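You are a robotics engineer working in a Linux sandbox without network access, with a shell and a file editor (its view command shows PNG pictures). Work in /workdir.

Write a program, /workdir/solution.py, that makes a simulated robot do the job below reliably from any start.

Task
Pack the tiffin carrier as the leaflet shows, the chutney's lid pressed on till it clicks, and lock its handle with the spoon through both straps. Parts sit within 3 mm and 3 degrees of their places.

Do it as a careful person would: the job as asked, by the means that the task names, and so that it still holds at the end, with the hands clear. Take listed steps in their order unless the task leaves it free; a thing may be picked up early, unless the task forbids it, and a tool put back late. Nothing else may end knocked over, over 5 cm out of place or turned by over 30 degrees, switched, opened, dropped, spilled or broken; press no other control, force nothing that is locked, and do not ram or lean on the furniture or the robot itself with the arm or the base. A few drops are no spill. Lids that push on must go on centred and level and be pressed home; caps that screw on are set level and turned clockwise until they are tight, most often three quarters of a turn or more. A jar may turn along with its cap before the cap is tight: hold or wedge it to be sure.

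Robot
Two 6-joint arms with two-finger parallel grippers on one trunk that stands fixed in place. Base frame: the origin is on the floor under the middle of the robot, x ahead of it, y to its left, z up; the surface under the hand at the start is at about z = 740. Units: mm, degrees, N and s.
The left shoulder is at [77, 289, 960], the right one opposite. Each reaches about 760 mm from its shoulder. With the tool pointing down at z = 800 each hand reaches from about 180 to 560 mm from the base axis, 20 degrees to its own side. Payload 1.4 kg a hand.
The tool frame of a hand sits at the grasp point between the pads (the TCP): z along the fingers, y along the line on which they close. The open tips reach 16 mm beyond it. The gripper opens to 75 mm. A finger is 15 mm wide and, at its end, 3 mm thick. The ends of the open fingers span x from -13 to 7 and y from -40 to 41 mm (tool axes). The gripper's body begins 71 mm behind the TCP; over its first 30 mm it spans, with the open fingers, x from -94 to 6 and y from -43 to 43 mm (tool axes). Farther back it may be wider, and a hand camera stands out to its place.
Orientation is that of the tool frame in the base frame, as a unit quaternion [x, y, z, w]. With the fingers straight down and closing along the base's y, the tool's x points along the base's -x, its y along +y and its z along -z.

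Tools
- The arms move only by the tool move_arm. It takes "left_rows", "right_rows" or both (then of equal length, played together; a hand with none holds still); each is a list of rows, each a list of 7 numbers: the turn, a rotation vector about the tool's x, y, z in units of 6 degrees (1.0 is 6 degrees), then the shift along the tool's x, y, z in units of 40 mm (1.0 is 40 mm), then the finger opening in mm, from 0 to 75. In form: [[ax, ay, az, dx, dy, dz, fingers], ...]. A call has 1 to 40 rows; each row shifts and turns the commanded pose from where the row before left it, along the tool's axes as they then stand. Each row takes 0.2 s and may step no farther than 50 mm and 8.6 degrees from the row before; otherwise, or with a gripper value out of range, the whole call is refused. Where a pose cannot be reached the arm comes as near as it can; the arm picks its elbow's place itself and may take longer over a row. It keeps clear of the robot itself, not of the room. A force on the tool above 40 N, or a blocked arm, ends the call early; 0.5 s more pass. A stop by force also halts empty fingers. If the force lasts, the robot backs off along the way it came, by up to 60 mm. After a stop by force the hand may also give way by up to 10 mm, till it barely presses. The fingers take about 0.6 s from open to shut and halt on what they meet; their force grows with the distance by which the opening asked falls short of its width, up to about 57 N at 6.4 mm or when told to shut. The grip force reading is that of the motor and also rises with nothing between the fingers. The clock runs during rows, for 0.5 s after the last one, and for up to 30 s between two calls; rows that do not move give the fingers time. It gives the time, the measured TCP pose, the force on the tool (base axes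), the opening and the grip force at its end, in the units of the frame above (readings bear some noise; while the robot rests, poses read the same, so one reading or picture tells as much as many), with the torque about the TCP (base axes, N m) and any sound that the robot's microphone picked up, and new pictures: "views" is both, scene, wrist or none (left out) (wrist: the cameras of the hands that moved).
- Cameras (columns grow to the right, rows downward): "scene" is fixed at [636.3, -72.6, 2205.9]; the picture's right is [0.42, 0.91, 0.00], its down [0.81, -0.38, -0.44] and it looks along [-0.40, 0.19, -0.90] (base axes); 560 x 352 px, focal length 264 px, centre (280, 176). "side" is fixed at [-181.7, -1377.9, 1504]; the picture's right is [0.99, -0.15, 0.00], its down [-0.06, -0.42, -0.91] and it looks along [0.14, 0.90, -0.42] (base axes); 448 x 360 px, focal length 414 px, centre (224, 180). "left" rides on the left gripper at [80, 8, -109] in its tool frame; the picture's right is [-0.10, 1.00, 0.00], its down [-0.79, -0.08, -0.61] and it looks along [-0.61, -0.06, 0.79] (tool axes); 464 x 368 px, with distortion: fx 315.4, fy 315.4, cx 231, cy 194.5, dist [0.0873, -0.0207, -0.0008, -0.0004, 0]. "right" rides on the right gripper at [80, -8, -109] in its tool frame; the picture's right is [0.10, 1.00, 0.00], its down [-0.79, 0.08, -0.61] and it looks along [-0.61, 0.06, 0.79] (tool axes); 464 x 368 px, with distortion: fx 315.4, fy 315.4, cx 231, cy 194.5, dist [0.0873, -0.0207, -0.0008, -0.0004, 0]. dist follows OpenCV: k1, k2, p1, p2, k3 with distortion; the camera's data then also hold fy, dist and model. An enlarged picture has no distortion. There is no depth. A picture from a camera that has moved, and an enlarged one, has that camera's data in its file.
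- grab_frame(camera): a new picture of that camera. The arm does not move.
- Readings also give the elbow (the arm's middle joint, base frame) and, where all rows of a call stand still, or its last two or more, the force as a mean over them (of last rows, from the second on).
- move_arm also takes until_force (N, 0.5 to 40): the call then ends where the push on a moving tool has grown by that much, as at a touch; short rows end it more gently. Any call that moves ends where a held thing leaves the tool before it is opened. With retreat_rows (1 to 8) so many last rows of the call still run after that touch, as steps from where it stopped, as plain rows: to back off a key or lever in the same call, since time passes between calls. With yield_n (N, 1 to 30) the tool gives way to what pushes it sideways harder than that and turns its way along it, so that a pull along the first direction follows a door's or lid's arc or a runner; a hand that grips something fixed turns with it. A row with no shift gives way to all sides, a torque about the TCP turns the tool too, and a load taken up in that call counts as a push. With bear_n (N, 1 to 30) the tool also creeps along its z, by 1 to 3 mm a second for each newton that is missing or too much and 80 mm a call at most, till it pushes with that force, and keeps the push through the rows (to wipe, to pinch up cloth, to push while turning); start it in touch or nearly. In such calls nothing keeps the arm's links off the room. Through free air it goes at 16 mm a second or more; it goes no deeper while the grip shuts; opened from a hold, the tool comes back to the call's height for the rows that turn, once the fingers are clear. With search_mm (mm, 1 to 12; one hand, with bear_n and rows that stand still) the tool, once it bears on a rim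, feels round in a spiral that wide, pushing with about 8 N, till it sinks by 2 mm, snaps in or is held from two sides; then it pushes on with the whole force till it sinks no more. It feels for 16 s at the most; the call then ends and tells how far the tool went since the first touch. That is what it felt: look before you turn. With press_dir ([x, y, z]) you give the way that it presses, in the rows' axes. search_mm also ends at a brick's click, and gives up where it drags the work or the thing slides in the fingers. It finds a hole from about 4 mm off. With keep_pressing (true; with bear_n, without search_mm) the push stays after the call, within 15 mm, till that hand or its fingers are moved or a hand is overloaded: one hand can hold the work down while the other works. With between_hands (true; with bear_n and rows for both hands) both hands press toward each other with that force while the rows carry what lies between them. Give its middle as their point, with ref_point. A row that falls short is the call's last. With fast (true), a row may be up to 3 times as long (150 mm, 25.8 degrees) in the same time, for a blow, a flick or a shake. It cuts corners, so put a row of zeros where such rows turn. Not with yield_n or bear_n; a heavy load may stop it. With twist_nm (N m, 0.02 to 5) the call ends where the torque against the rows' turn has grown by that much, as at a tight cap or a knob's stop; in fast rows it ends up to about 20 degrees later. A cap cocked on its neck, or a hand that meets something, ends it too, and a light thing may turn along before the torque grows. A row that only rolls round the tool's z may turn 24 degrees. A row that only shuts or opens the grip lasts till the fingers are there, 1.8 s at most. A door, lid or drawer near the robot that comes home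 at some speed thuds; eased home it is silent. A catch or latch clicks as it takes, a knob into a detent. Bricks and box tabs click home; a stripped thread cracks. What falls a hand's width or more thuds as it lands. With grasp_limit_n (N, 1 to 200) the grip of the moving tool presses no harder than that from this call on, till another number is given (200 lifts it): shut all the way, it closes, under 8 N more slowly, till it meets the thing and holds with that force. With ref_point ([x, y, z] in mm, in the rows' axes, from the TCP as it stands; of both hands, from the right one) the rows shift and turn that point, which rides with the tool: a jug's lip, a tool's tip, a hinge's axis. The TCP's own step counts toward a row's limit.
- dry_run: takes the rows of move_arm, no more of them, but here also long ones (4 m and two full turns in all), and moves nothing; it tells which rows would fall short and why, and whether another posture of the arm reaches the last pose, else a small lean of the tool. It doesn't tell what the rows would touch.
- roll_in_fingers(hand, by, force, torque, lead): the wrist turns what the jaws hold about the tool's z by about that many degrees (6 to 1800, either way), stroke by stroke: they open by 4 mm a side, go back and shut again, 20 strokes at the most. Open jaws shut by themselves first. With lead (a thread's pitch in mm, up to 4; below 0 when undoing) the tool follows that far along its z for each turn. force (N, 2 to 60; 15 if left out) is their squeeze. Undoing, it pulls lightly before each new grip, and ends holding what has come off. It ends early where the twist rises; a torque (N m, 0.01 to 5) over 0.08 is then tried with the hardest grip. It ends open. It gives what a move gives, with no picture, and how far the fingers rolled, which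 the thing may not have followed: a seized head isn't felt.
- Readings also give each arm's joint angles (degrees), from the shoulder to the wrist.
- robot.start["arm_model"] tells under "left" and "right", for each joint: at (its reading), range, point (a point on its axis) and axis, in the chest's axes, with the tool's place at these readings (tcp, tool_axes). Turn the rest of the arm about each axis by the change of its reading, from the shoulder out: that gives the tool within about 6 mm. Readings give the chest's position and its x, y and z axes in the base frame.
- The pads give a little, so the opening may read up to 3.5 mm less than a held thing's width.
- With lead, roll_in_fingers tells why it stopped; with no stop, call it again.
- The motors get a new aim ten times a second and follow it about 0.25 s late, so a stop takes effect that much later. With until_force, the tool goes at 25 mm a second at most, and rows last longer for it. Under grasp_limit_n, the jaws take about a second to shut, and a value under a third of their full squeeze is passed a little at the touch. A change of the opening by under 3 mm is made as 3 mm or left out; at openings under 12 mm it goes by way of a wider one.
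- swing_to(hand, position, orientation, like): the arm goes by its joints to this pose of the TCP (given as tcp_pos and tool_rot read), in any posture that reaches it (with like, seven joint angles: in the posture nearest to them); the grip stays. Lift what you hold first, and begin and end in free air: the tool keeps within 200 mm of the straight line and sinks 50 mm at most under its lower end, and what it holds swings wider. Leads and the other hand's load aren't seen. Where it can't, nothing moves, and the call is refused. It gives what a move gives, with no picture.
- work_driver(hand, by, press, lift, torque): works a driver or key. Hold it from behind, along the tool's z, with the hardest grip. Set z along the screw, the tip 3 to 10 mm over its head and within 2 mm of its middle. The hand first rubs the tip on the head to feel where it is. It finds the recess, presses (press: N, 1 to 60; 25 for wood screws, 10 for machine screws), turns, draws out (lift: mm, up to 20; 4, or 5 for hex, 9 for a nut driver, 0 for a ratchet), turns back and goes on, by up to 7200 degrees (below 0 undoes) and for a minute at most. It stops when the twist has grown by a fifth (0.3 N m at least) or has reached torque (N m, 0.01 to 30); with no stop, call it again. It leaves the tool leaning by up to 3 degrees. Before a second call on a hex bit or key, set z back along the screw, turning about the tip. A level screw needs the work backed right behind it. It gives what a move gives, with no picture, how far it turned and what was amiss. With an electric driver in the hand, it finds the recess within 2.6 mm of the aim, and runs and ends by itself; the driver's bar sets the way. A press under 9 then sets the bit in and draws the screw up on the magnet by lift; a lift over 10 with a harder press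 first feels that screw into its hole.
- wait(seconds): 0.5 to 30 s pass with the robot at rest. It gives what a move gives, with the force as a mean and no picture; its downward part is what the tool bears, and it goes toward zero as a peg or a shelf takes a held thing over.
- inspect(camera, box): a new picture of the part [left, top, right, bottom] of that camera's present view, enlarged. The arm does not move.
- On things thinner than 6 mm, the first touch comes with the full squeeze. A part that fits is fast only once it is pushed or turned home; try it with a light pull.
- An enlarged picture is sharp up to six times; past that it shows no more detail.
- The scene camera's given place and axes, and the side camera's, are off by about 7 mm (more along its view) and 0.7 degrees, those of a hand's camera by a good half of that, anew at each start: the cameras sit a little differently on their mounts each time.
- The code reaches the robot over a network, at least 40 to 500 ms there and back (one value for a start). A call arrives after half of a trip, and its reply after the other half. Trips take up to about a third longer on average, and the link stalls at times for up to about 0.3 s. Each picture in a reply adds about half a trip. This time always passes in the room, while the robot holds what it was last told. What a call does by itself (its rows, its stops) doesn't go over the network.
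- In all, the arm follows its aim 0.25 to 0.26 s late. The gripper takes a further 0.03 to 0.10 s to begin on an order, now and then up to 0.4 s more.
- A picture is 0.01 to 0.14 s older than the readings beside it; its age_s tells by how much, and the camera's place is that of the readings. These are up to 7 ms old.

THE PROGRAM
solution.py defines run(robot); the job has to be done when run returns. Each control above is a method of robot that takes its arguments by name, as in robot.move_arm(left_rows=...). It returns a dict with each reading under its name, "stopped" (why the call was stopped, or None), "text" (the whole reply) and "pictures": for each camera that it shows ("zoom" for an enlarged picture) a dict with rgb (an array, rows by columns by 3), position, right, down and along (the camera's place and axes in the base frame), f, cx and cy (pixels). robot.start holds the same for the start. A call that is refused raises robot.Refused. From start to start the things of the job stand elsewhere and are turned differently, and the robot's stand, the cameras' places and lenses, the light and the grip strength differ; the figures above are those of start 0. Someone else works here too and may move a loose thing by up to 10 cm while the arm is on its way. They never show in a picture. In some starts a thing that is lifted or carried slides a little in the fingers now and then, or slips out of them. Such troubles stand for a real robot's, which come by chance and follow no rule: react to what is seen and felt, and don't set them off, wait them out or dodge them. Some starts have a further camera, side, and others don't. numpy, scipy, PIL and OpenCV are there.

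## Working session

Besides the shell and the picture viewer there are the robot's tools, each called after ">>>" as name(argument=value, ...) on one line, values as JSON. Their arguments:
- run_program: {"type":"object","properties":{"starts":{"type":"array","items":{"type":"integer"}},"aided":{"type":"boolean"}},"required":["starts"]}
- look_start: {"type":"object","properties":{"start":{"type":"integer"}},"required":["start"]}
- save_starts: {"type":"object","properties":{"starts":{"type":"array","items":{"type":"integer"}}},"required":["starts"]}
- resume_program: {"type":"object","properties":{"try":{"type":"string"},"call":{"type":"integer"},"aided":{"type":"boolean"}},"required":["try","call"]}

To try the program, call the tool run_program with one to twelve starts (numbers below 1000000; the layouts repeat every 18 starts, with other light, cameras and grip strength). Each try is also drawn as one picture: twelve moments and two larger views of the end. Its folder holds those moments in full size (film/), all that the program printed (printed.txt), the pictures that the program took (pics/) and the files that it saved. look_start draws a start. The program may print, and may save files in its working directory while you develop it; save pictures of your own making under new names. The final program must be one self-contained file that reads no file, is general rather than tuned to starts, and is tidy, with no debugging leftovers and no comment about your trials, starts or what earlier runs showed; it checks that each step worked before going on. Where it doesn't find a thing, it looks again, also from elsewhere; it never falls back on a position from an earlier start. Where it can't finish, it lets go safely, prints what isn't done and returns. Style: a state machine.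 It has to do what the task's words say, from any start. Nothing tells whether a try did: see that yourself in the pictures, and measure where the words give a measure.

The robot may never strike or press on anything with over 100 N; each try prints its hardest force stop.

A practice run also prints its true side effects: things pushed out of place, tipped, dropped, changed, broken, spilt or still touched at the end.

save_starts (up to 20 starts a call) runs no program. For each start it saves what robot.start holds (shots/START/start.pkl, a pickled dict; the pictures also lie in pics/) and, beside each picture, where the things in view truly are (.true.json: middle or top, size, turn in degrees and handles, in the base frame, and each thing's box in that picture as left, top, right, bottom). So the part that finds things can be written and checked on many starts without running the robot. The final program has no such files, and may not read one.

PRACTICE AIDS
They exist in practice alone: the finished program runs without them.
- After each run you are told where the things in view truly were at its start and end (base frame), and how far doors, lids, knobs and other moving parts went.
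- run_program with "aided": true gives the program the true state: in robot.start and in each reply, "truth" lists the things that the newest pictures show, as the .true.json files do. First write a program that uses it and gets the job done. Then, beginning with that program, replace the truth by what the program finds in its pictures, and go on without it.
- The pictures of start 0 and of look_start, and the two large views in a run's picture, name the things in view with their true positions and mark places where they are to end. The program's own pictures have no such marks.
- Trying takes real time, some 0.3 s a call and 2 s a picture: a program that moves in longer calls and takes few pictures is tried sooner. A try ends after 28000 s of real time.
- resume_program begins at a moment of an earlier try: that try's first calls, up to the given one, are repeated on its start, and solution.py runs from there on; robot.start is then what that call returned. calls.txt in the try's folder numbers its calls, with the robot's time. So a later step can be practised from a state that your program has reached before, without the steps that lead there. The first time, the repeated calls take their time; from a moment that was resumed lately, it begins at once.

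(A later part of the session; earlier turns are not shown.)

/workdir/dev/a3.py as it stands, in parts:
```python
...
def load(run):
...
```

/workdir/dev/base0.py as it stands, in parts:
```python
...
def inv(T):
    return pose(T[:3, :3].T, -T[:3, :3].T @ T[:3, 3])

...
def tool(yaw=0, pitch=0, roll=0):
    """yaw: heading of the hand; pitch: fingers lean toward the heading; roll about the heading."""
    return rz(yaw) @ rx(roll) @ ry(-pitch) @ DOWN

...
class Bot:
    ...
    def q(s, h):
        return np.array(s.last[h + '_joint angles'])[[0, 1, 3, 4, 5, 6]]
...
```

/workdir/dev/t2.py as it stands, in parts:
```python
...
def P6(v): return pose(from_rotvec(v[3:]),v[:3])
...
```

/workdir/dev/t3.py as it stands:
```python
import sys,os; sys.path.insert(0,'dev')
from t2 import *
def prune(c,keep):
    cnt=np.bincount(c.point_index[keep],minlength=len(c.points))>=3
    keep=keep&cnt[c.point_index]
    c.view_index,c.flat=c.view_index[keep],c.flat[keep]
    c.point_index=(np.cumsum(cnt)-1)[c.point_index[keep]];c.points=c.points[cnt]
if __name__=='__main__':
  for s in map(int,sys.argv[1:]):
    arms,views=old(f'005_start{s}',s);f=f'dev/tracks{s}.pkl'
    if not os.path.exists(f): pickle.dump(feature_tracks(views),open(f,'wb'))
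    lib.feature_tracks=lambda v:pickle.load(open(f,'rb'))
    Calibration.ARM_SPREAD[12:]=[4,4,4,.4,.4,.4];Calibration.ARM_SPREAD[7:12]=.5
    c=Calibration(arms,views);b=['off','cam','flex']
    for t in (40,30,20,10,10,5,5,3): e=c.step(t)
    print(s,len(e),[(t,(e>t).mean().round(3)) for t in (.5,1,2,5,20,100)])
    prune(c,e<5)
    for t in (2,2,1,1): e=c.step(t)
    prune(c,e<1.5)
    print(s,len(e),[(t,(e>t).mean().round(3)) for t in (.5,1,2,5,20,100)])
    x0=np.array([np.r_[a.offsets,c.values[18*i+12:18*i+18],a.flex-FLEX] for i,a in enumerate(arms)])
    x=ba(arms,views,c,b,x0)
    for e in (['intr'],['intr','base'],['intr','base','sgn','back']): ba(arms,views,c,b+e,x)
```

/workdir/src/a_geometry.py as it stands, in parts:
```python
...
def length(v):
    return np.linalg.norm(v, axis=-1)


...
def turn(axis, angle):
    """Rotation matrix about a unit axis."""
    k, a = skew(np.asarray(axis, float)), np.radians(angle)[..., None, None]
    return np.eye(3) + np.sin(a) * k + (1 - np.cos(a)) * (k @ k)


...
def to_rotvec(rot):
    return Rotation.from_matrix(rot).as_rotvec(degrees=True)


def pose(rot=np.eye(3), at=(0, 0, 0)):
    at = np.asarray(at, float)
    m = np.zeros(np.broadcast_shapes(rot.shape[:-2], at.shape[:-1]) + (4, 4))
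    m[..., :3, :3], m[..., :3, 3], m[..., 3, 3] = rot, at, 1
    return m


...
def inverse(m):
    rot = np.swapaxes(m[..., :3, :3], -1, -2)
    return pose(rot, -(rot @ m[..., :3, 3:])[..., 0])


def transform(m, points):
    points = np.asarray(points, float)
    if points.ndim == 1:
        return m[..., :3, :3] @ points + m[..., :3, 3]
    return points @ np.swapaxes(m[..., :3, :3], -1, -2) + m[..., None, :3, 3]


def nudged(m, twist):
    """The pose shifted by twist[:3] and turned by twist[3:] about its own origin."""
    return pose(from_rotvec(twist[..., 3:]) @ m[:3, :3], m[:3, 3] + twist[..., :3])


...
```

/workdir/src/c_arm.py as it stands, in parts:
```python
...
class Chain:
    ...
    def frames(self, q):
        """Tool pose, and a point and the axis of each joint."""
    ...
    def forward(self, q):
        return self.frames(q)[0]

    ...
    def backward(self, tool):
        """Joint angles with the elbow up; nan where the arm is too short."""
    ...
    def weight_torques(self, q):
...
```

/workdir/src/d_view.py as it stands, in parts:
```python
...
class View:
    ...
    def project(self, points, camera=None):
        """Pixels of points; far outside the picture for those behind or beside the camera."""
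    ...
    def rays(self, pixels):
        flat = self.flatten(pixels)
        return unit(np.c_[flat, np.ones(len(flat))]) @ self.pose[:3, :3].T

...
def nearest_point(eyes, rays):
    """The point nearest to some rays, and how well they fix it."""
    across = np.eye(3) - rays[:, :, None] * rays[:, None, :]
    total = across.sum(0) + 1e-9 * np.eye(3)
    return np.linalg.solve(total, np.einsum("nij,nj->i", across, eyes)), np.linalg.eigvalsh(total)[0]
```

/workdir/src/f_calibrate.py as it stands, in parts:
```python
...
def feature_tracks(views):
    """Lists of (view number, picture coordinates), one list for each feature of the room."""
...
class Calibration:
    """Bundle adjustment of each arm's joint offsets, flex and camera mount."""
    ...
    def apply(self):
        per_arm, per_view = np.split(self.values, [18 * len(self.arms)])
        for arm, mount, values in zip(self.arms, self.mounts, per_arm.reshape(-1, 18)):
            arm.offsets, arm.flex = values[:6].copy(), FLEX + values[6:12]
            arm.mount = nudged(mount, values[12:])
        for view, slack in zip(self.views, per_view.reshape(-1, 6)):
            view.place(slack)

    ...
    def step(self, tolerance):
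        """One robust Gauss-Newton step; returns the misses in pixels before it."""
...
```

```bash
cd /workdir && export OMP_NUM_THREADS=1 OPENBLAS_NUM_THREADS=1 && cat /tmp/o0.txt | cut -c1-200; cat > dev/t4.py <<'E'
import sys,os; sys.path.insert(0,'dev')
from t3 import *
def blob(v,x,name,mask):
    u=v.project(np.array([x]))[0];z=transform(inverse(v.pose),x)[2]
    if z<50: return
    r=int(315*30/z)+3;bx=np.r_[u-r,u+r].astype(int)
    if bx[0]<2 or bx[1]<2 or bx[2]>460 or bx[3]>300 or not mask[bx[1]:bx[3],bx[0]:bx[2]].all(): return
    c=v.rgb[bx[1]:bx[3],bx[0]:bx[2]].astype(np.float32)
    s=(c[...,0]-c[...,1])/(c[...,0]+c[...,1]+10)
    s=cv2.resize(cv2.GaussianBlur(s,(0,0),.7),None,fx=4,fy=4)
    th=(np.median(np.r_[s[0],s[-1],s[:,0],s[:,-1]])+np.percentile(s,90))/2
    cs,_=cv2.findContours((s>th).astype(np.uint8),cv2.RETR_EXTERNAL,cv2.CHAIN_APPROX_NONE)
    if not cs: return
    cc=max(cs,key=cv2.contourArea)
    if len(cc)<30 or cv2.contourArea(cc)<.96*cv2.contourArea(cv2.convexHull(cc)) or cc.min()<2 or cc.max()>s.shape[0]-3: return
    (a,b),(d,e),_=cv2.fitEllipse(cc)
    if not .8<np.sqrt(d*e)/4*z/315/35<1.25: return
    return np.array([(a+.5)/4-.5+bx[0],(b+.5)/4-.5+bx[1]])
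for s in map(int,sys.argv[1:]):
    arms,views=old(f'005_start{s}',s);f=f'dev/tracks{s}.pkl'
    if not os.path.exists(f): pickle.dump(feature_tracks(views),open(f,'wb'))
    lib.feature_tracks=lambda v:pickle.load(open(f,'rb'))
    Calibration.ARM_SPREAD[12:]=[4,4,4,.4,.4,.4];Calibration.ARM_SPREAD[7:12]=.5
    c=Calibration(arms,views)
    for t in (40,30,20,10,10,5,5,3): e=c.step(t)
    prune(c,e<8); c.spread[36:]=2
    for t in (3,2,2,1,1): e=c.step(t)
    prune(c,e<1.5)
    for t in (1,1,1): e=c.step(t)
    print(s,len(e),np.median(e))
    truth=pickle.load(open(f'runs/005_start{s}/log.pkl','rb'))['log'][0]['truth'];A=[];B=[]
    for t in truth:
        if 'paddu' in t['name'] or 'laddu' in t['name']:
            x=np.array(t['centre'])
            for it in range(3):
                obs=[(v,blob(v,x,t['name'],lib.past_hand(v,0))) for v in views];obs=[(v.pose[:3,3],v.rays(u)[0]) for v,u in obs if u is not None]
                if len(obs)<4: break
                E,Rr=map(np.array,zip(*obs));x,fm=nearest_point(E,Rr);d=length(np.cross(x-E,Rr));k=d<2.5*np.median(d);x,fm=nearest_point(E[k],Rr[k])
            else:
                print(t['name'],t['centre'],x-t['centre'],len(obs),round(fm,2),np.median(d).round(2))
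                if fm>.4: A.append(x);B.append(t['centre'])
    A=np.array(A);B=np.array(B);a=A-A.mean(0);b=B-B.mean(0);Rm=Rotation.align_vectors(b,a)[0];sc=np.sqrt((b**2).sum()/(a**2).sum())
    print('sim',Rm.as_rotvec(degrees=True),round(sc,4),B.mean(0)-A.mean(0),'res',(sc*Rm.apply(a)-b).std(0))
    T=np.array([pose(Rm.as_matrix()@v.pose[:3,:3],sc*Rm.apply(v.pose[:3,3]-A.mean(0))+B.mean(0)) for v in views])
    pickle.dump((T,np.bincount(c.view_index,minlength=180)),open(f'dev/true{s}.pkl','wb'))
E
(python3 dev/t4.py 0 > /tmp/o0.txt 2>&1 &) ; python3 dev/t4.py 4 12; sleep 5; cat /tmp/o0.txt
```

```text
dq [ 0.02  0.01 -0.03  0.03 -0.06 -0.03] [0.04 0.06 0.09 0.09 0.04 0.05]
0 67382 [(0.5, np.float64(0.519)), (1, np.float64(0.299)), (2, np.float64(0.182)), (5, np.float64(0.128)), (20, np.float64(0.103)), (100, np.float64(0.043))]
0 58383 [(0.5, np.float64(0.383)), (1, np.float64(0.166)), (2, np.float64(0.053)), (5, np.float64(0.003)), (20, np.float64(0.0)), (100, np.float64(0.0))]
[] img 69443 prior 2691 slack [0.114, 0.062, 0.024, 0.055, 0.047, 0.035]
     off=[-1.37  0.18  0.6  -0.5  -1.31 -0.76] cam=[-3.17 -4.26  1.08 -0.49 -0.21  0.15] flex=[ 0.   -0.02 -0.17  0.09  0.06  0.58]
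     off=[ 0.51 -0.67  0.09 -3.03 -0.89  1.3 ] cam=[-2.81  0.77 -2.36 -0.25  0.05 -0.  ] flex=[ 0.    0.02  0.02 -0.19  0.47  0.4 ]
['intr'] img 69109 prior 2723 slack [0.116, 0.062, 0.022, 0.054, 0.049, 0.033]
     off=[-1.27  0.18  0.04 -0.33 -1.33 -0.75] cam=[-2.09 -4.2  -1.09 -0.47 -0.26  0.15] flex=[ 0.   -0.01 -0.1   0.06  0.07  0.67] intr=[ 0.6   0.22 -0.09  0.19]
     off=[ 0.46 -0.7   0.2  -3.01 -0.91  1.3 ] cam=[-2.37  0.82 -3.55 -0.27 -0.02 -0.  ] flex=[ 0.    0.03 -0.   -0.16  0.45  0.52] intr=[ 0.31 -0.    0.03  0.19]
['intr', 'base'] img 68759 prior 2676 slack [0.117, 0.06, 0.021, 0.055, 0.045, 0.028]
     off=[-1.2   0.33 -0.58 -0.21 -1.37 -0.68] cam=[-2.61 -4.42 -0.86 -0.5  -0.17  0.16] flex=[ 0.   -0.   -0.01  0.01  0.38  0.53] intr=[ 0.6   0.21 -0.07  0.22] base=[ 0.09  1.07 -0.52  0.25 -0.27  
     off=[ 0.54 -0.63  0.23 -3.27 -0.88  1.27] cam=[-1.92  1.13 -2.7  -0.24 -0.04 -0.01] flex=[ 0.    0.03  0.01 -0.11  0.39  0.56] intr=[0.32 0.05 0.07 0.14] base=[-0.09 -1.07  0.52  0.35  0.27  0.03
['intr', 'base', 'sgn', 'back'] img 68711 prior 2557 slack [0.117, 0.058, 0.021, 0.054, 0.04, 0.027]
     off=[-1.19  0.35 -0.6  -0.33 -1.36 -0.68] cam=[-2.6  -4.41 -0.72 -0.5  -0.17  0.16] flex=[ 0.   -0.   -0.    0.02  0.09  0.05] intr=[ 0.6   0.21 -0.06  0.21] base=[ 0.09  1.03 -0.49  0.24 -0.29  
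     off=[ 0.53 -0.69  0.42 -3.35 -0.87  1.26] cam=[-1.93  1.09 -2.64 -0.25 -0.05 -0.01] flex=[ 0.    0.03 -0.02 -0.07  0.1  -0.01] intr=[0.32 0.05 0.07 0.14] base=[-0.09 -1.03  0.49  0.33  0.29  0.03
dq [-0.02  0.01 -0.   -0.   -0.02 -0.03] [0.03 0.04 0.07 0.05 0.03 0.04]
4 42066 0.3150661849038392
fried paddu dumpling [508.0, -262.0, 757.0] [-3.56 15.73 -0.65] 43 7.74 0.35
fried paddu dumpling [328.0, -300.0, 757.0] [-3.41  8.37  1.4 ] 4 1.05 0.45
fried paddu dumpling [412.0, -64.0, 757.0] [-12.31  13.19   0.05] 42 12.6 0.5
boondi laddu [489.0, -190.0, 759.0] [-7.29 15.78 -0.38] 37 7.26 0.28
boondi laddu [598.0, -298.0, 755.0] [-2.96 18.95 -2.01] 49 6.7 0.46
sim [ 0.08 -0.69 -2.22] 0.9945 [  5.91 -14.4    0.32] res [0.4  0.23 0.16]
dq [ 0.01 -0.02  0.04 -0.03  0.02  0.01] [0.03 0.04 0.05 0.06 0.04 0.04]
12 40834 0.30863132295782086
fried paddu dumpling [352.0, -145.0, 757.0] [ 0.87 -0.52 -4.33] 21 5.09 0.39
fried paddu dumpling [508.0, -128.0, 757.0] [ 1.34  0.39 -7.22] 37 7.7 0.48
fried paddu dumpling [366.0, -222.0, 757.0] [ 1.26 -1.14 -4.43] 10 2.83 0.4
fried paddu dumpling [430.0, -161.0, 757.0] [ 1.49  0.1  -5.51] 46 8.92 0.31
boondi laddu [667.0, -255.0, 755.0] [ 2.05 -0.35 -8.85] 50 8.24 0.38
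boondi laddu [723.0, -325.0, 755.0] [ 2.51 -0.31 -9.67] 49 6.66 0.35
sim [ 0.27 -0.92 -0.12] 0.9964 [-1.59  0.31  6.67] res [0.14 0.32 0.13]
dq [ 0.02  0.01 -0.03  0.03 -0.06 -0.03] [0.04 0.06 0.09 0.09 0.04 0.05]
0 53120 0.3180817312214899
fried paddu dumpling [550.0, -273.0, 753.0] [ 7.64  9.76 -3.67] 60 7.85 0.32
boondi laddu [376.0, -195.0, 759.0] [ 7.81  5.96 -1.38] 20 4.01 0.22
boondi laddu [503.0, -190.0, 755.0] [ 7.31  8.46 -2.78] 58 10.61 0.28
sim [-0.28 -0.65 -0.99] 1.0071 [-7.59 -8.06  2.61] res [0.31 0.14 0.01]
```

```bash
cd /workdir && export OMP_NUM_THREADS=1 OPENBLAS_NUM_THREADS=1 && cat > /tmp/s.py <<'E'
import sys,os; sys.path.insert(0,'dev')
from t3 import *
for s,h in ((4,0),(4,1),(0,1)):
    arms,views=old(f'005_start{s}',s);T,cnt=pickle.load(open(f'dev/true{s}.pkl','rb'));a=arms[h]
    rows=[]
    for i,v in enumerate(views):
        if v.arm is not a or cnt[i]<100: continue
        Tt=T[i]@inverse(a.read_mount);Tr=a.chain.forward(v.q);q=a.chain.backward(Tt);d=q-v.q
        rows.append((v.q[2],i,v.q.round(),d,round(d[1:4].sum(),2),(Tt-Tr)[:3,3].round(1),to_rotvec(Tt[:3,:3]@Tr[:3,:3].T)))
    rows.sort(key=lambda r:r[0])
    for r in rows[:8]+rows[8::7]: print(*r[1:])
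E
python3 /tmp/s.py
```

```text
dq [-0.02  0.01 -0.   -0.   -0.02 -0.03] [0.03 0.04 0.07 0.05 0.03 0.04]
61 [ 23.  48.  31.  79.  87. -45.] [-0.13   nan   nan   nan  0.82  0.14] nan [-14.1   9.9 -11.4] [4.06 7.52 0.5 ]
4 [  9.  42.  36.  80.  93. -59.] [0.35  nan  nan  nan 0.71 0.25] nan [-13.8   1.3 -12.9] [1.97 8.16 0.12]
80 [ 42.  43.  46.  62. 113.  13.] [-1.55  6.38 -9.25  9.69  0.14 -1.88] 6.82 [  1.1  19.7 -15.5] [5.62 5.11 0.05]
73 [-12.  30.  51.  68.  63. -43.] [  1.05   7.52 -10.71  10.11   0.88   0.93] 6.91 [ -3.8  -7.6 -16.6] [-1.05  7.26  0.09]
48 [24. 33. 52. 79. 97. 21.] [-0.76  5.94 -7.79  8.73  0.62 -1.05] 6.88 [-6.1 11.6 -9.7] [ 3.59  6.09 -0.12]
78 [ 15.  26.  53.  74.  74. -17.] [-0.14  6.57 -8.57  9.05  1.02  0.01] 7.05 [ -4.7   5.4 -14.4] [2.77 6.55 0.56]
11 [  4.  28.  53.  63.  91. -27.] [  0.36   7.92 -11.5   11.12   0.72   0.11] 7.54 [ -5.1  -0.7 -17.3] [1.07 7.48 0.12]
9 [ 42.  35.  54.  59. 110.  33.] [-1.88  6.13 -7.87  8.19  0.29 -2.15] 6.45 [  6.6  19.1 -18.9] [5.67 4.6  0.23]
12 [ 14.  36.  57.  76.  74. -10.] [-0.48  6.21 -8.47  9.27  0.78 -0.39] 7.01 [-7.1  7.9 -7. ] [2.4  6.53 0.19]
60 [ -0.  11.  75.  65.  66. -57.] [ 0.74  6.48 -6.89  6.98  1.    0.85] 6.57 [  1.5  -2.7 -15.5] [0.59 6.91 0.4 ]
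47 [ 70.   1.  84.  76. 136.  87.] [-4.72  0.98  1.88 -0.69  0.2  -7.34] 2.17 [ 21.2  22.6 -15.5] [ 7.6   1.25 -0.01]
35 [26. -7. 98. 65. 95.  3.] [-1.78  5.4  -3.13  4.2   0.21 -1.7 ] 6.47 [  3.9  10.2 -12.5] [3.5  5.66 0.26]
17 [ -9.   2. 100.  54.  68. -12.] [ 1.07  5.86 -4.79  5.08  0.84  1.2 ] 6.16 [  1.7  -4.6 -12.1] [-0.52  6.58  0.27]
71 [ 44. -16. 108.  57. 103.  21.] [-3.87  4.75 -1.53  2.69 -0.67 -3.86] 5.92 [ 11.4  16.5 -16.9] [5.4  4.24 0.22]
75 [-12. -11. 109.  70.  70. -29.] [ 2.74  5.02 -2.39  2.91  0.66  2.81] 5.53 [ -0.1 -11.2  -7.8] [-1.01  6.41 -0.02]
87 [ 44. -18. 115.  56. 111.  25.] [-4.42  4.59 -1.35  1.9  -0.82 -4.69] 5.14 [ 11.2  18.1 -14.1] [5.32 4.31 0.08]
40 [ 25. -21. 119.  51.  84.  25.] [-2.25  5.87 -2.04  2.88  0.05 -2.09] 6.7 [  5.8  10.5 -17.6] [3.54 5.52 0.43]
59 [-31. -32. 136.  32.  56. -42.] [ 5.47  5.24 -0.45 -0.59  3.86  4.93] 4.2 [  8.6 -15.8 -22.5] [-3.19  6.01  0.23]
dq [-0.02  0.01 -0.   -0.   -0.02 -0.03] [0.03 0.04 0.07 0.05 0.03 0.04]
121 [ 41.  54.  25.  68. 101.  18.] [ 0.01 -4.11  8.99 -3.95 -0.18 -2.78] 0.92 [-5.  -6.4 -6.6] [-1.95  0.24  2.41]
122 [ 42.  54.  25.  68. 102.  19.] [ 0.28 -4.05  8.75 -3.76 -0.11 -2.7 ] 0.94 [-6.7 -4.7 -6.1] [-1.97  0.24  2.58]
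125 [ 41.  55.  26.  68. 101.  19.] [-0.05 -3.88  8.61 -3.74 -0.19 -2.78] 1.0 [-4.8 -6.8 -6.8] [-1.95  0.34  2.39]
124 [ 42.  53.  27.  68. 102.  19.] [ 0.31 -3.86  8.31 -3.53 -0.09 -2.71] 0.93 [-6.9 -4.5 -5.9] [-1.98  0.23  2.61]
123 [ 41.  54.  28.  67. 101.  18.] [-0.06 -3.34  7.63 -3.26 -0.23 -2.82] 1.03 [-4.7 -6.7 -7.3] [-1.96  0.37  2.43]
131 [ 39.  34.  48.  77. 139.  48.] [ 0.13 -1.07  2.71 -0.45 -0.69 -2.24] 1.19 [-6.3 -2.8 -5.8] [-1.72  2.32  1.75]
154 [28. 41. 54. 50. 73.  9.] [-0.32 -1.71  3.65 -1.08 -0.21 -3.06] 0.86 [-4.8 -7.9 -5.3] [-1.25 -0.73  2.23]
100 [ 34.  28.  56.  53. 103.   8.] [-0.08 -1.74  3.79 -1.18 -0.34 -2.84] 0.86 [-5.3 -5.9 -6.8] [-2.19  0.31  2.18]
144 [21. 35. 60. 55. 78. 16.] [-0.22 -1.39  2.74 -0.61 -0.29 -2.83] 0.74 [-5.9 -5.7 -3.8] [-1.12 -0.28  2.31]
135 [15. 18. 75. 79. 89. 14.] [ 0.34 -1.21  1.79 -0.23 -0.49 -2.39] 0.35 [-7.1 -0.3 -0.7] [0.11 0.35 2.77]
169 [ 66.  14.  86.  65. 129.  81.] [ 0.41  0.45  0.69  0.35 -0.31 -1.99] 1.49 [-4.9 -2.8 -7.5] [-2.56  1.01  1.98]
136 [ 19.   8.  92.  42.  94. -11.] [-0.28 -1.12  2.11 -0.28 -0.57 -2.7 ] 0.71 [-6.1 -4.7 -4.9] [-1.41  0.47  2.21]
179 [ 35.  15. 101.  13.  83.   6.] [-0.27 -0.61  2.02 -0.43 -0.28 -3.13] 0.98 [-3.6 -7.3 -8.4] [-2.18 -0.79  1.89]
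161 [ 64.   8. 103.  32. 118.  15.] [ 0.01 -0.37  2.01 -0.5  -0.02 -2.91] 1.13 [-1.8 -8.  -8.4] [-2.9  -0.26  2.1 ]
120 [-10.  -9. 109.  57.  77. -43.] [-0.78 -1.1   1.57  0.04 -1.05 -3.22] 0.51 [-5.5 -1.7 -3.1] [-0.29 -0.2   2.5 ]
152 [ 30.  -6. 116.  33. 108.  50.] [ 0.51 -0.42  1.11  0.17 -0.26 -2.31] 0.86 [-7.1 -0.8 -5.6] [-1.74  0.82  2.43]
98 [ 28. -43. 123.  49. 105.  36.] [ 1.25 -0.87  1.08  0.73  0.38 -1.94] 0.95 [-6.6 -0.5 -6.7] [-2.17  0.48  2.16]
101 [-28. -14. 132.  20.  51. -14.] [-0.36 -0.6   1.57 -0.18 -1.11 -2.66] 0.79 [-5.5  2.  -5.5] [-0.9  -0.54  1.91]
117 [  9. -18. 135.   8.  92.  17.] [ 0.47 -0.79  1.66 -0.17 -0.38 -2.47] 0.71 [-7.3  0.9 -7.4] [-1.88  0.47  2.24]
dq [ 0.02  0.01 -0.03  0.03 -0.06 -0.03] [0.04 0.06 0.09 0.09 0.04 0.05]
123 [ 41.  55.  26.  68. 101.  18.] [-0.35 -3.01  5.8  -5.19 -0.33  1.79] -2.39 [5.5 3.1 3.5] [ 2.72 -1.26 -1.65]
122 [ 41.  53.  26.  68. 102.  19.] [-0.12 -3.14  5.75 -5.05 -0.17  1.85] -2.44 [3.7 4.1 5. ] [ 2.73 -1.36 -1.52]
124 [ 41.  53.  28.  68. 102.  19.] [-0.05 -3.25  5.95 -5.12 -0.17  1.91] -2.42 [3.  4.4 4.7] [ 2.73 -1.35 -1.52]
121 [ 41.  52.  28.  67. 101.  18.] [-0.17 -3.54  6.5  -5.44 -0.23  1.89] -2.48 [3.3 3.3 4.8] [ 2.78 -1.34 -1.59]
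125 [ 41.  54.  29.  66. 101.  19.] [-0.1  -3.47  6.36 -5.31 -0.26  1.84] -2.42 [2.7 3.7 4.6] [ 2.72 -1.29 -1.48]
131 [ 39.  35.  47.  77. 139.  48.] [ 1.05 -2.51  3.41 -2.52 -0.03  3.19] -1.62 [-4.7  8.3  3.6] [ 3.19 -2.6  -0.86]
154 [28. 42. 53. 51. 73.  9.] [ 0.29 -3.89  5.74 -4.73 -0.06  1.76] -2.88 [-3.9  2.6  8.9] [ 2.02 -1.59 -1.05]
100 [ 35.  29.  55.  53. 103.   9.] [ 0.64 -2.96  3.49 -3.15 -0.21  1.87] -2.62 [-5.4  5.5 10.1] [ 2.9  -1.68 -0.52]
144 [21. 35. 59. 55. 78. 16.] [ 0.1  -3.66  4.91 -4.28 -0.24  1.66] -3.02 [-2.4  1.9  9. ] [ 1.95 -2.11 -1.15]
170 [51. 20. 74. 75. 92. 81.] [ 1.31 -2.27  2.52 -3.38  0.16  2.63] -3.13 [-4.2  9.   5. ] [ 2.79 -1.69 -1.29]
126 [47. 16. 81. 51. 91.  7.] [ 1.39 -2.2   2.22 -2.77  0.7   2.64] -2.76 [-6.8  8.   7.2] [ 2.66 -1.26 -1.19]
146 [  7.  -0.  92.  65. 107.   6.] [ 0.08 -3.25  2.54 -2.65 -1.02  1.53] -3.36 [-1.9  4.2  5.3] [ 2.01 -3.57 -0.81]
175 [ 35.  13. 101.  14.  84.   6.] [ 0.79 -2.8   2.6  -2.64  0.47  1.76] -2.83 [-6.9  3.3 11.8] [ 2.45 -1.53 -0.63]
157 [ 64.   8. 103.  33. 117.  15.] [ 1.87 -1.09  0.75 -1.49  0.72  2.92] -1.84 [-10.    9.8   5.7] [ 3.31 -0.48 -0.63]
163 [ 33.  -5. 107.  46. 134.  30.] [ 1.45 -2.41  1.29 -0.77  0.21  3.16] -1.89 [-5.7  7.3  6.3] [ 3.15 -2.78 -0.58]
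133 [ 31.   2. 116.  20. 111.  11.] [ 1.02 -2.87  1.96 -1.7   0.13  2.16] -2.62 [-5.9  6.   9.9] [ 2.91 -2.2  -0.5 ]
105 [ 34. -13. 123.  26.  79. -14.] [ 1.44 -3.1   1.53 -1.53  0.77  2.42] -3.1 [-7.4  4.9 10.7] [ 2.46 -1.51 -0.77]
101 [-28. -14. 132.  20.  51. -14.] [-2.04 -3.44  1.18  0.21 -2.12 -0.1 ] -2.05 [-7.6 -2.6 12.2] [ 0.26 -2.58 -0.53]
140 [ -2. -34. 136.  28.  89. -22.] [-0.17 -4.04  0.69  0.33 -0.87  1.36] -3.02 [-6.4  2.9 12. ] [ 1.46 -3.07 -0.34]
```

```bash
cd /workdir && export OMP_NUM_THREADS=1 OPENBLAS_NUM_THREADS=1 && cat > dev/t5.py <<'E'
import sys,os; sys.path.insert(0,'dev')
from t3 import *
from scipy.optimize import least_squares
def data(s,h):
    arms,views=old(f'005_start{s}',s);T,cnt=pickle.load(open(f'dev/true{s}.pkl','rb'));a=arms[h]
    S=pickle.load(open(f'runs/005_start{s}/sfm.pkl','rb'))
    I=[i for i,v in enumerate(views) if v.arm is a and cnt[i]>=60 and i%90]
    W=np.array([np.linalg.cholesky(np.linalg.inv(np.linalg.inv(S['info'][i])+np.diag([.15**2]*3+[np.radians(.03)**2]*3))).T for i in I])*np.r_[1,1,1,[np.pi/180]*3]
    Q=np.array([views[i].q for i in I]);return a,Q,np.array([views[i].play for i in I]),a.chain.weight_torques(Q),T[I],W
def jacs(ch,Q):
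    T,P,A=ch.frames(Q);return np.concatenate([np.radians(np.cross(A,T[:,None,:3,3]-P)),A],2).swapaxes(1,2)
SD=dict(off=[6]*6,cam=[4]*3+[.5]*3,base=[40]*3+[1]*3,scale=[.01],flex=[.5]*6,back=[.1]*6,sgn=[.2]*6,h1=[3]*12,h2=[2]*12,h3=[2]*12,gain=[.05]*6,geo=([3]*3+[3]*3)*6,jinv=[40]*3,jinv3=[40]*3,fing=[40]*3)
def model(a,Q,play,tau,p):
    ch=a.chain;r=np.radians(Q)
    D=p['off']+p['flex']*tau+p['gain']*(Q-Q.mean(0))+play*(1+p['back']/GEAR_PLAY)+p['sgn']*np.tanh(tau/.02)
    for k in (1,2,3): D=D+p[f'h{k}'][:6]*np.sin(k*r)+p[f'h{k}'][6:]*np.cos(k*r)
    if p['jinv'].any(): D=D+np.linalg.inv(jacs(ch,Q))[:,:,:3]@p['jinv']
    if p['jinv3'].any(): D[:,:3]+=np.linalg.inv(jacs(ch,Q)[:,:3,:3])@p['jinv3']
    Q=Q+D
    B=pose(at=ch.points[0]);m=B@P6(p['base'])@inverse(B)
    for i in range(6):
        B=pose(at=ch.points[i]);m=m@(B@P6(p['geo'][6*i:6*i+6]))@pose(turn(ch.axes[i],Q[:,i]-ch.zero[i]))@inverse(B)
    m=m@ch.tool@nudged(a.read_mount,p['cam']+np.r_[p['fing'],0,0,0]);m[:,:3,3]+=p['scale']*(m[:,:3,3]-[450,-200,755]);return m
def fit(d,use,show=False):
    a,Q,play,tau,T,W=d;sd=np.concatenate([SD[u] for u in use]).astype(float)
    def unp(x):
        o={u:np.zeros(len(SD[u])) for u in SD};i=0
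        for u in use:o[u]=x[i:i+len(SD[u])];i+=len(SD[u])
        return o
    def raw(x):
        M=model(a,Q,play,tau,unp(x));return np.c_[T[:,:3,3]-M[:,:3,3],to_rotvec(T[:,:3,:3]@M[:,:3,:3].swapaxes(1,2))]
    s=least_squares(lambda x:np.r_[(W@raw(x)[:,:,None]).ravel(),x/sd],np.zeros(len(sd))+1e-6,x_scale=sd,loss='soft_l1',f_scale=2,max_nfev=25)
    o=unp(s.x);print(use[6:],'cost/n %.1f'%(s.cost/len(Q)),raw(s.x).std(0))
    if show: print('    ',*[f'{u}={o[u]}' for u in use])
    return raw(s.x)
b=['off','cam','base','scale','flex','back']
if __name__=='__main__':
  for s,h in ((4,0),(0,1),(4,1),(12,0)):
    d=data(s,h);print('==',s,h)
    for e in ([],['sgn'],['gain'],['h1'],['h2'],['h1','h2'],['geo'],['jinv'],['jinv3'],['fing']): fit(d,b+e,e in([],['jinv']))
E
python3 dev/t5.py
```

```text
dq [-0.02  0.01 -0.   -0.   -0.02 -0.03] [0.03 0.04 0.07 0.05 0.03 0.04]
== 4 0
[] cost/n 22.6 [2.8  0.97 1.28 0.14 0.22 0.09]
     off=[-0.2   0.54  1.    6.74  0.51 -0.27] cam=[-0.33  1.24  2.86  0.28 -0.15 -0.04] base=[27.12 -2.1  -5.34  0.1  -0.93  0.01] scale=[-0.01] flex=[ 0.    0.04 -0.24  0.67  1.39 -0.15] back=[ 0.01  0.03 -0.01 -0.   -0.01  0.  ]
['sgn'] cost/n 22.0 [2.81 0.97 1.29 0.13 0.21 0.09]
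['gain'] cost/n 20.9 [3.02 0.97 1.18 0.11 0.18 0.08]
['h1'] cost/n 18.6 [2.53 0.95 1.14 0.11 0.16 0.08]
['h2'] cost/n 20.0 [2.65 1.03 1.25 0.1  0.19 0.08]
['h1', 'h2'] cost/n 16.3 [2.26 0.96 1.17 0.09 0.13 0.08]
['geo'] cost/n 21.0 [2.75 1.05 0.99 0.11 0.2  0.09]
['jinv'] cost/n 17.5 [1.77 1.12 1.91 0.11 0.23 0.1 ]
     off=[-0.19  0.58  0.15  6.92  0.62 -0.3 ] cam=[-1.31  1.41  2.09  0.33 -0.16 -0.05] base=[  7.93  -2.2  -13.81   0.01  -1.38   0.  ] scale=[-0.] flex=[ 0.    0.04 -0.02  0.39  0.82  0.01] back=[ 0.01  0.03 -0.01  0.    0.02  0.02] jinv=[21.82 -2.89  6.66]
['jinv3'] cost/n 22.0 [2.74 0.98 1.17 0.13 0.21 0.09]
['fing'] cost/n 22.8 [2.8  0.97 1.27 0.14 0.22 0.09]
dq [ 0.02  0.01 -0.03  0.03 -0.06 -0.03] [0.04 0.06 0.09 0.09 0.04 0.05]
== 0 1
[] cost/n 15.2 [2.   0.8  0.89 0.07 0.11 0.17]
     off=[-0.36 -0.16 -0.05 -2.95 -0.83  1.4 ] cam=[-1.61  1.06 -1.53 -0.19 -0.   -0.02] base=[-12.57  -0.92  -0.05  -0.1   -0.65  -0.01] scale=[-0.] flex=[-0.    0.05  0.02  0.3   0.99  0.42] back=[-0.01  0.02  0.    0.    0.02  0.02]
['sgn'] cost/n 14.9 [2.01 0.81 0.87 0.07 0.1  0.17]
['gain'] cost/n 14.6 [2.02 0.81 0.85 0.07 0.1  0.17]
['h1'] cost/n 14.1 [2.   0.77 0.81 0.07 0.09 0.17]
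['h2'] cost/n 13.7 [1.95 0.81 0.8  0.07 0.09 0.17]
['h1', 'h2'] cost/n 13.1 [1.9  0.8  0.79 0.07 0.08 0.16]
['geo'] cost/n 14.0 [1.82 0.74 0.87 0.07 0.1  0.14]
['jinv'] cost/n 14.5 [2.51 0.59 0.85 0.07 0.11 0.17]
     off=[-0.35 -0.04 -0.02 -2.99 -0.81  1.4 ] cam=[-1.71  1.05 -1.54 -0.19  0.01 -0.02] base=[ 0.52  5.8  -8.95 -0.04 -0.74 -0.01] scale=[0.] flex=[0.   0.05 0.02 0.29 1.01 0.29] back=[-0.01  0.02  0.    0.    0.02  0.02] jinv=[-12.76  -6.73   9.37]
['jinv3'] cost/n 15.1 [1.99 0.81 0.87 0.07 0.1  0.17]
['fing'] cost/n 15.3 [2.   0.8  0.89 0.07 0.11 0.17]
dq [-0.02  0.01 -0.   -0.   -0.02 -0.03] [0.03 0.04 0.07 0.05 0.03 0.04]
== 4 1
[] cost/n 4.3 [0.44 0.4  0.65 0.05 0.06 0.06]
     off=[-0.29  0.39 -0.34  0.46 -0.87 -2.74] cam=[ 4.83  0.51 -2.71  0.08  0.21 -0.04] base=[ 2.    0.72 -3.32  0.13 -1.18 -0.01] scale=[-0.] flex=[-0.    0.04  0.1   0.21  1.05  1.08] back=[ 0.01  0.02 -0.01  0.    0.01  0.02]
['sgn'] cost/n 3.9 [0.44 0.4  0.65 0.04 0.07 0.05]
['gain'] cost/n 3.9 [0.42 0.38 0.64 0.05 0.06 0.05]
['h1'] cost/n 3.7 [0.41 0.38 0.63 0.05 0.06 0.04]
['h2'] cost/n 3.8 [0.42 0.39 0.64 0.04 0.07 0.05]
['h1', 'h2'] cost/n 3.4 [0.41 0.38 0.63 0.04 0.06 0.04]
['geo'] cost/n 3.8 [0.41 0.39 0.64 0.04 0.07 0.05]
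['jinv'] cost/n 4.1 [0.41 0.4  0.62 0.04 0.06 0.06]
     off=[-0.28  0.56 -0.53  0.46 -0.89 -2.73] cam=[ 4.73  0.54 -2.65  0.1   0.22 -0.05] base=[-6.77 -4.73 10.89  0.16 -1.23 -0.01] scale=[-0.] flex=[0.   0.04 0.12 0.18 1.09 0.43] back=[ 0.01  0.02 -0.    0.    0.01  0.02] jinv=[  8.69   5.37 -14.19]
['jinv3'] cost/n 4.2 [0.43 0.4  0.65 0.04 0.07 0.06]
['fing'] cost/n 4.3 [0.44 0.4  0.65 0.05 0.06 0.06]
dq [ 0.01 -0.02  0.04 -0.03  0.02  0.01] [0.03 0.04 0.05 0.06 0.04 0.04]
== 12 0
[] cost/n 5.3 [0.63 0.87 0.95 0.07 0.1  0.09]
     off=[ 0.42  0.1  -0.09 -1.83  0.54 -3.23] cam=[-1.3   2.14  1.68  0.18 -0.04 -0.05] base=[-5.22 -1.16  2.89  0.2  -0.43 -0.01] scale=[-0.] flex=[-0.    0.04  0.04  0.28  1.01  0.41] back=[ 0.01  0.   -0.01 -0.    0.01 -0.01]
['sgn'] cost/n 4.8 [0.65 0.86 0.94 0.06 0.09 0.09]
['gain'] cost/n 5.2 [0.62 0.86 0.94 0.06 0.1  0.08]
['h1'] cost/n 5.1 [0.62 0.86 0.94 0.06 0.1  0.08]
['h2'] cost/n 5.0 [0.64 0.86 0.94 0.06 0.1  0.09]
['h1', 'h2'] cost/n 4.8 [0.62 0.85 0.94 0.06 0.09 0.08]
['geo'] cost/n 5.0 [0.62 0.85 0.91 0.06 0.1  0.08]
['jinv'] cost/n 5.2 [0.62 0.87 0.95 0.06 0.1  0.09]
     off=[ 0.43  0.1  -0.06 -1.83  0.54 -3.23] cam=[-1.3   2.15  1.63  0.18 -0.04 -0.05] base=[ 1.74  2.15  0.8   0.21 -0.45 -0.01] scale=[-0.] flex=[0.   0.04 0.04 0.27 0.99 0.54] back=[ 0.01  0.   -0.01 -0.    0.01 -0.  ] jinv=[-6.78 -3.35  2.19]
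['jinv3'] cost/n 5.3 [0.64 0.87 0.95 0.06 0.1  0.09]
['fing'] cost/n 5.3 [0.63 0.87 0.95 0.07 0.1  0.09]
```

```bash
cd /workdir && export OMP_NUM_THREADS=1 OPENBLAS_NUM_THREADS=1 && cat > /tmp/s.py <<'E'
import sys,os; sys.path.insert(0,'dev')
from t5 import *
for s,h in ((4,0),(0,1),(0,0),(12,1)):
    d=data(s,h);r=fit(d,b,True);a,Q,play,tau,T,W=d
    e=length((W@r[:,:,None])[:,:,0]);X=a.chain.forward(Q)
    for i in np.argsort(-e)[:9 if (s,h) in((4,0),(0,1)) else 3]: print(i,Q[i].round(),X[i,:3,3].round(),r[i],round(e[i]),np.sqrt(np.diag(np.linalg.inv(W[i].T@W[i])))[:3])
E
python3 /tmp/s.py
```

```text
dq [-0.02  0.01 -0.   -0.   -0.02 -0.03] [0.03 0.04 0.07 0.05 0.03 0.04]
[] cost/n 22.6 [2.8  0.97 1.28 0.14 0.22 0.09]
     off=[-0.2   0.54  1.    6.74  0.51 -0.27] cam=[-0.33  1.24  2.86  0.28 -0.15 -0.04] base=[27.12 -2.1  -5.34  0.1  -0.93  0.01] scale=[-0.01] flex=[ 0.    0.04 -0.24  0.67  1.39 -0.15] back=[ 0.01  0.03 -0.01 -0.   -0.01  0.  ]
56 [ 23.  48.  31.  79.  87. -45.] [ 531.  119. 1003.] [-14.99  -1.65   4.79   0.6    1.19   0.32] 71 [0.6  0.59 0.74]
2 [  9.  42.  36.  80.  93. -59.] [ 554.  265. 1042.] [-11.55   0.31   3.91   0.34   1.09   0.18] 63 [0.53 0.35 0.54]
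75 [ 42.  43.  46.  62. 113.  13.] [481.  -4. 994.] [-9.    0.94  1.16  0.21  0.29 -0.06] 56 [0.2  0.31 0.34]
9 [ 14.  36.  57.  76.  74. -10.] [462. 163. 978.] [-8.16  1.52  0.94  0.11  0.33 -0.02] 42 [0.32 0.34 0.39]
44 [24. 33. 52. 79. 97. 21.] [ 453.  130. 1022.] [-7.4   1.57  1.25  0.13  0.27 -0.04] 37 [0.4  0.68 0.59]
58 [ 11.  30.  57.  80.  85. -70.] [ 491.  242. 1023.] [-5.72  1.01  1.91  0.02  0.38 -0.01] 35 [0.42 0.22 0.42]
8 [  4.  28.  53.  63.  91. -27.] [ 548.  291. 1072.] [-5.01  0.52  2.64  0.2   0.43  0.12] 31 [0.31 0.36 0.52]
73 [ 15.  26.  53.  74.  74. -17.] [ 470.  153. 1075.] [-6.6  -1.4   2.06  0.26  0.1   0.25] 28 [0.38 0.39 0.36]
68 [-12.  30.  51.  68.  63. -43.] [ 538.  351. 1064.] [-4.33  2.06  1.31 -0.03  0.34  0.01] 25 [0.35 0.31 0.51]
dq [ 0.02  0.01 -0.03  0.03 -0.06 -0.03] [0.04 0.06 0.09 0.09 0.04 0.05]
[] cost/n 15.2 [2.   0.8  0.89 0.07 0.11 0.17]
     off=[-0.36 -0.16 -0.05 -2.95 -0.83  1.4 ] cam=[-1.61  1.06 -1.53 -0.19 -0.   -0.02] base=[-12.57  -0.92  -0.05  -0.1   -0.65  -0.01] scale=[-0.] flex=[-0.    0.05  0.02  0.3   0.99  0.42] back=[-0.01  0.02  0.    0.    0.02  0.02]
31 [ 41.  53.  26.  68. 102.  19.] [491.  52. 998.] [ 9.48 -3.05 -1.24 -0.04  0.11 -0.73] 65 [0.19 0.18 0.27]
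32 [ 41.  55.  26.  68. 101.  18.] [492.  54. 983.] [ 9.16 -2.31 -1.73 -0.04  0.19 -0.68] 63 [0.18 0.18 0.25]
33 [ 41.  53.  28.  68. 102.  19.] [489.  49. 996.] [ 8.67 -2.94 -1.39 -0.03  0.14 -0.7 ] 60 [0.19 0.18 0.27]
30 [ 41.  52.  28.  67. 101.  18.] [490.  52. 995.] [ 7.28 -2.09 -1.53 -0.    0.13 -0.65] 52 [0.18 0.18 0.25]
34 [ 41.  54.  29.  66. 101.  19.] [493.  54. 981.] [ 6.44 -1.97 -0.89 -0.04  0.15 -0.51] 45 [0.18 0.18 0.26]
27 [  9.   1. 100.  54.  79. -56.] [ 413. -248. 1004.] [-1.17 -0.88 -0.9  -0.04 -0.16 -0.23] 10 [0.31 0.19 0.33]
64 [40. 42. 50. 81. 85. 15.] [374.  -6. 966.] [-0.87 -0.65  0.71  0.07 -0.14 -0.04] 7 [0.45 0.37 0.62]
20 [ 61.  14.  75.  79. 104.  86.] [ 242.   29. 1035.] [-0.33 -0.58  1.54  0.01  0.12  0.04] 7 [0.3  0.5  0.46]
3 [ 50.  -9. 120.  41. 132.  70.] [ 328. -106.  982.] [-0.5  -1.21  1.34  0.    0.11  0.21] 6 [0.22 0.64 0.56]
dq [ 0.02  0.01 -0.03  0.03 -0.06 -0.03] [0.04 0.06 0.09 0.09 0.04 0.05]
[] cost/n 3.7 [0.41 0.48 0.5  0.05 0.06 0.05]
     off=[-0.2   0.41 -0.34 -0.33 -1.36 -0.7 ] cam=[-3.33 -4.53  1.18 -0.51 -0.12  0.13] base=[ 0.59  3.05 -4.16 -0.15 -1.15  0.01] scale=[0.] flex=[0.   0.04 0.06 0.27 0.94 0.58] back=[ 0.01  0.   -0.01 -0.01  0.01 -0.  ]
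56 [-21.  24.  83.  82.  52. -97.] [410. 363. 960.] [ 1.42  0.56 -0.49 -0.09 -0.16 -0.06] 7 [0.38 0.25 0.39]
6 [ 24. -34. 124.  54. 100.  19.] [ 268.  222. 1017.] [-0.02  0.07 -0.7  -0.08 -0.07 -0.18] 6 [0.26 0.39 0.44]
45 [ 70.   0.  84.  75. 136.  87.] [ 261.   18. 1099.] [ 0.38 -0.05 -0.16  0.11 -0.06  0.07] 5 [0.33 0.28 0.65]
dq [ 0.01 -0.02  0.04 -0.03  0.02  0.01] [0.03 0.04 0.05 0.06 0.04 0.04]
[] cost/n 5.7 [0.44 0.81 0.96 0.06 0.1  0.08]
     off=[-0.2   0.66 -0.87 -0.55  0.04 -1.61] cam=[-4.42 -3.02  5.36 -0.11 -0.42  0.09] base=[-3.92  2.04 -1.46  0.24 -1.07 -0.  ] scale=[-0.] flex=[-0.    0.04  0.1   0.18  0.96  0.42] back=[ 0.01  0.02 -0.   -0.01  0.02  0.01]
76 [ 46.  33.  64.  73. 124.  82.] [410. -13. 977.] [-0.06  0.57 -1.74 -0.05 -0.21  0.01] 14 [0.18 0.17 0.15]
63 [ 65.   7. 104.  33. 118.  16.] [293.  33. 980.] [-0.33 -0.17 -1.75  0.   -0.14  0.03] 10 [0.19 0.17 0.19]
74 [51. 20. 74. 76. 93. 81.] [ 278.   31. 1013.] [-1.86 -4.78 -1.48  0.29 -0.26  0.32] 10 [0.32 0.59 0.43]
```

```bash
cd /workdir && export OMP_NUM_THREADS=1 OPENBLAS_NUM_THREADS=1 && cat > dev/t6.py <<'E'
import sys,os; sys.path.insert(0,'dev')
import t5
from t5 import *
SD.update(dls=[40]*3+[1,1,1],dlsr=[2]*3,ref=[100]*3)
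def model(a,Q,play,tau,p):
    ch=a.chain
    D=p['off']+p['flex']*tau+play*(1+p['back']/GEAR_PLAY)+p['sgn']*np.tanh(tau/.02)
    if p['dls'].any():
        lam=.03*np.exp(p['dls'][3]);w=.5*np.exp(p['dls'][4]);al=.5+p['dls'][5];C=0*D
        S=np.r_[[1e-3*180/np.pi]*3,[w]*3]
        for it in range(6):
            T,P,A=ch.frames(Q+al*(D+C));X=transform(T,p['ref'])
            J=np.concatenate([np.radians(np.cross(A,X[:,None]-P)),A],2).swapaxes(1,2)*S[:,None]
            C=np.degrees(J.swapaxes(1,2)@np.linalg.inv(J@J.swapaxes(1,2)+lam**2*np.eye(6))@np.r_[p['dls'][:3]*1e-3,w*np.radians(p['dlsr'])])
        D=D+C
    B=pose(at=ch.points[0]);m=B@P6(p['base'])@inverse(B)@ch.forward(Q+D)@nudged(a.read_mount,p['cam']);m[:,:3,3]+=p['scale']*(m[:,:3,3]-[450,-200,755]);return m
t5.model=model
if __name__=='__main__':
  for s,h in ((4,0),(0,1),(4,1),(12,0)):
    d=data(s,h);print('==',s,h)
    for e in (['dls'],['dls','dlsr'],['dls','ref']): fit(d,b+e,True)
E
python3 dev/t6.py
```

```text
dq [-0.02  0.01 -0.   -0.   -0.02 -0.03] [0.03 0.04 0.07 0.05 0.03 0.04]
== 4 0
['dls'] cost/n 23.1 [1.73 1.25 2.02 0.15 0.29 0.12]
     off=[-0.15  0.16 -0.29  7.49  0.55 -0.25] cam=[-0.71  0.78  0.46  0.2  -0.16 -0.03] base=[ 10.11   0.15 -14.07   0.11  -0.77   0.  ] scale=[-0.] flex=[ 0.    0.04 -0.02  0.13  0.09  0.  ] back=[ 0.    0.02 -0.01  0.    0.    0.01] dls=[20.51 -4.06  4.59  0.07  0.35 -0.02]
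['dls', 'dlsr'] cost/n 17.2 [1.35 1.31 2.17 0.12 0.24 0.11]
     off=[-0.19  0.74 -0.12  6.98  0.69 -0.32] cam=[-1.31  1.41  1.41  0.31 -0.19 -0.05] base=[  5.48  -1.72 -18.92   0.16  -1.61   0.  ] scale=[0.] flex=[0.   0.03 0.03 0.34 0.63 0.01] back=[ 0.01  0.03 -0.01 -0.    0.02  0.02] dls=[25.58 -4.44 10.89 -0.46  1.   -0.46] dlsr=[-0.22  0.19 -0.05]
['dls', 'ref'] cost/n 23.1 [1.73 1.25 2.02 0.15 0.29 0.12]
     off=[-0.15  0.16 -0.29  7.48  0.55 -0.25] cam=[-0.71  0.78  0.46  0.2  -0.16 -0.03] base=[ 10.11   0.15 -14.08   0.11  -0.77   0.  ] scale=[-0.] flex=[ 0.    0.04 -0.02  0.13  0.09  0.  ] back=[ 0.    0.02 -0.01  0.    0.    0.01] dls=[20.52 -4.05  4.61  0.07  0.35 -0.02] ref=[-2.14 -2.45 -3.1 ]
dq [ 0.02  0.01 -0.03  0.03 -0.06 -0.03] [0.04 0.06 0.09 0.09 0.04 0.05]
== 0 1
['dls'] cost/n 14.5 [2.49 0.59 0.85 0.07 0.11 0.17]
     off=[-0.33 -0.31  0.05 -2.98 -0.82  1.42] cam=[-1.81  1.1  -1.63 -0.17 -0.01 -0.02] base=[-26.37   3.29   0.14  -0.09  -0.64  -0.01] scale=[0.] flex=[0.   0.05 0.03 0.27 0.98 0.21] back=[-0.01  0.02  0.    0.    0.02  0.02] dls=[14.92 -4.34 -0.9  -0.14  1.7   0.37]
['dls', 'dlsr'] cost/n 14.9 [2.44 0.61 0.86 0.07 0.11 0.17]
     off=[-0.36 -0.33  0.37 -3.07 -0.85  1.44] cam=[-1.97  1.18 -1.75 -0.15  0.01 -0.02] base=[-19.32   2.56  -8.03  -0.16  -0.6   -0.01] scale=[0.] flex=[ 0.    0.05 -0.01  0.31  1.02  0.12] back=[-0.01  0.03  0.01  0.01  0.02  0.02] dls=[ 8.06 -3.49  7.84 -0.02  0.95  0.35] dlsr=[ 0.05 -0.04  0.04]
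['dls', 'ref'] cost/n 14.5 [2.48 0.59 0.85 0.07 0.11 0.17]
     off=[-0.33 -0.31  0.05 -2.98 -0.82  1.42] cam=[-1.82  1.1  -1.63 -0.17 -0.01 -0.02] base=[-26.34   3.37   0.32  -0.09  -0.64  -0.01] scale=[0.] flex=[0.   0.05 0.03 0.27 0.98 0.18] back=[-0.01  0.02  0.    0.    0.02  0.02] dls=[14.91 -4.43 -1.1  -0.12  1.78  0.38] ref=[-34.8   83.7  -35.01]
dq [-0.02  0.01 -0.   -0.   -0.02 -0.03] [0.03 0.04 0.07 0.05 0.03 0.04]
== 4 1
['dls'] cost/n 4.6 [0.42 0.41 0.66 0.05 0.07 0.05]
     off=[-0.31  0.32 -0.02  0.37 -0.88 -2.74] cam=[ 4.7   0.6  -3.01  0.1   0.24 -0.05] base=[ 2.45  1.44 -6.69  0.14 -1.19 -0.01] scale=[-0.] flex=[0.   0.04 0.07 0.24 1.05 0.71] back=[ 0.01  0.02 -0.   -0.    0.01  0.02] dls=[ 0.09 -0.43  3.49  0.42 -0.73 -0.15]
['dls', 'dlsr'] cost/n 3.9 [0.42 0.4  0.6  0.04 0.06 0.06]
     off=[-0.31  0.33 -0.07  0.44 -0.83 -2.72] cam=[ 4.54  0.65 -2.89  0.12  0.23 -0.05] base=[ 3.96  0.26 -7.85  0.03 -1.14 -0.01] scale=[-0.] flex=[0.   0.04 0.06 0.24 1.03 0.09] back=[ 0.01  0.02 -0.    0.    0.01  0.02] dls=[-1.61  0.54  4.65 -0.01 -0.25 -0.11] dlsr=[ 0.15 -0.03  0.08]
['dls', 'ref'] cost/n 4.4 [0.44 0.39 0.65 0.05 0.06 0.06]
     off=[-0.3   0.32 -0.06  0.4  -0.88 -2.73] cam=[ 4.58  0.61 -2.93  0.1   0.24 -0.05] base=[ 3.35 -1.25 -4.52  0.14 -1.17 -0.01] scale=[-0.] flex=[0.   0.04 0.07 0.24 1.04 0.71] back=[ 0.01  0.02 -0.   -0.    0.01  0.01] dls=[-0.92  2.19  1.21  0.62 -0.76 -0.11] ref=[-43.61 -46.51  30.79]
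dq [ 0.01 -0.02  0.04 -0.03  0.02  0.01] [0.03 0.04 0.05 0.06 0.04 0.04]
== 12 0
['dls'] cost/n 5.2 [0.64 0.86 0.94 0.06 0.1  0.09]
     off=[ 0.43  0.14 -0.11 -1.86  0.53 -3.22] cam=[-1.35  2.13  1.56  0.18 -0.04 -0.05] base=[  4.27  -5.26 -11.12   0.2   -0.45  -0.01] scale=[-0.] flex=[0.   0.04 0.04 0.27 0.97 0.14] back=[ 0.01  0.   -0.01 -0.    0.01 -0.  ] dls=[-9.47  4.19 14.29 -0.42  0.12 -0.07]
['dls', 'dlsr'] cost/n 5.4 [0.64 0.85 0.94 0.06 0.1  0.08]
     off=[ 0.39  0.13 -0.25 -1.78  0.51 -3.16] cam=[-1.43  2.16  1.    0.16 -0.04 -0.05] base=[ 1.33 -0.87 -5.31  0.16 -0.38 -0.01] scale=[-0.] flex=[0.   0.04 0.05 0.22 0.67 0.02] back=[ 0.01  0.   -0.01 -0.    0.02  0.01] dls=[-6.69 -0.64  7.57 -0.03 -0.07 -0.09] dlsr=[ 0.11 -0.02 -0.09]
['dls', 'ref'] cost/n 5.2 [0.64 0.86 0.94 0.06 0.09 0.09]
     off=[ 0.43  0.14 -0.11 -1.86  0.53 -3.22] cam=[-1.35  2.13  1.56  0.18 -0.04 -0.05] base=[  4.1   -5.27 -10.92   0.2   -0.45  -0.01] scale=[-0.] flex=[0.   0.04 0.04 0.27 0.97 0.13] back=[ 0.01  0.   -0.01 -0.    0.01 -0.  ] dls=[-9.3   4.2  14.08 -0.41  0.11 -0.07] ref=[ -6.62 -15.68  -4.21]
```

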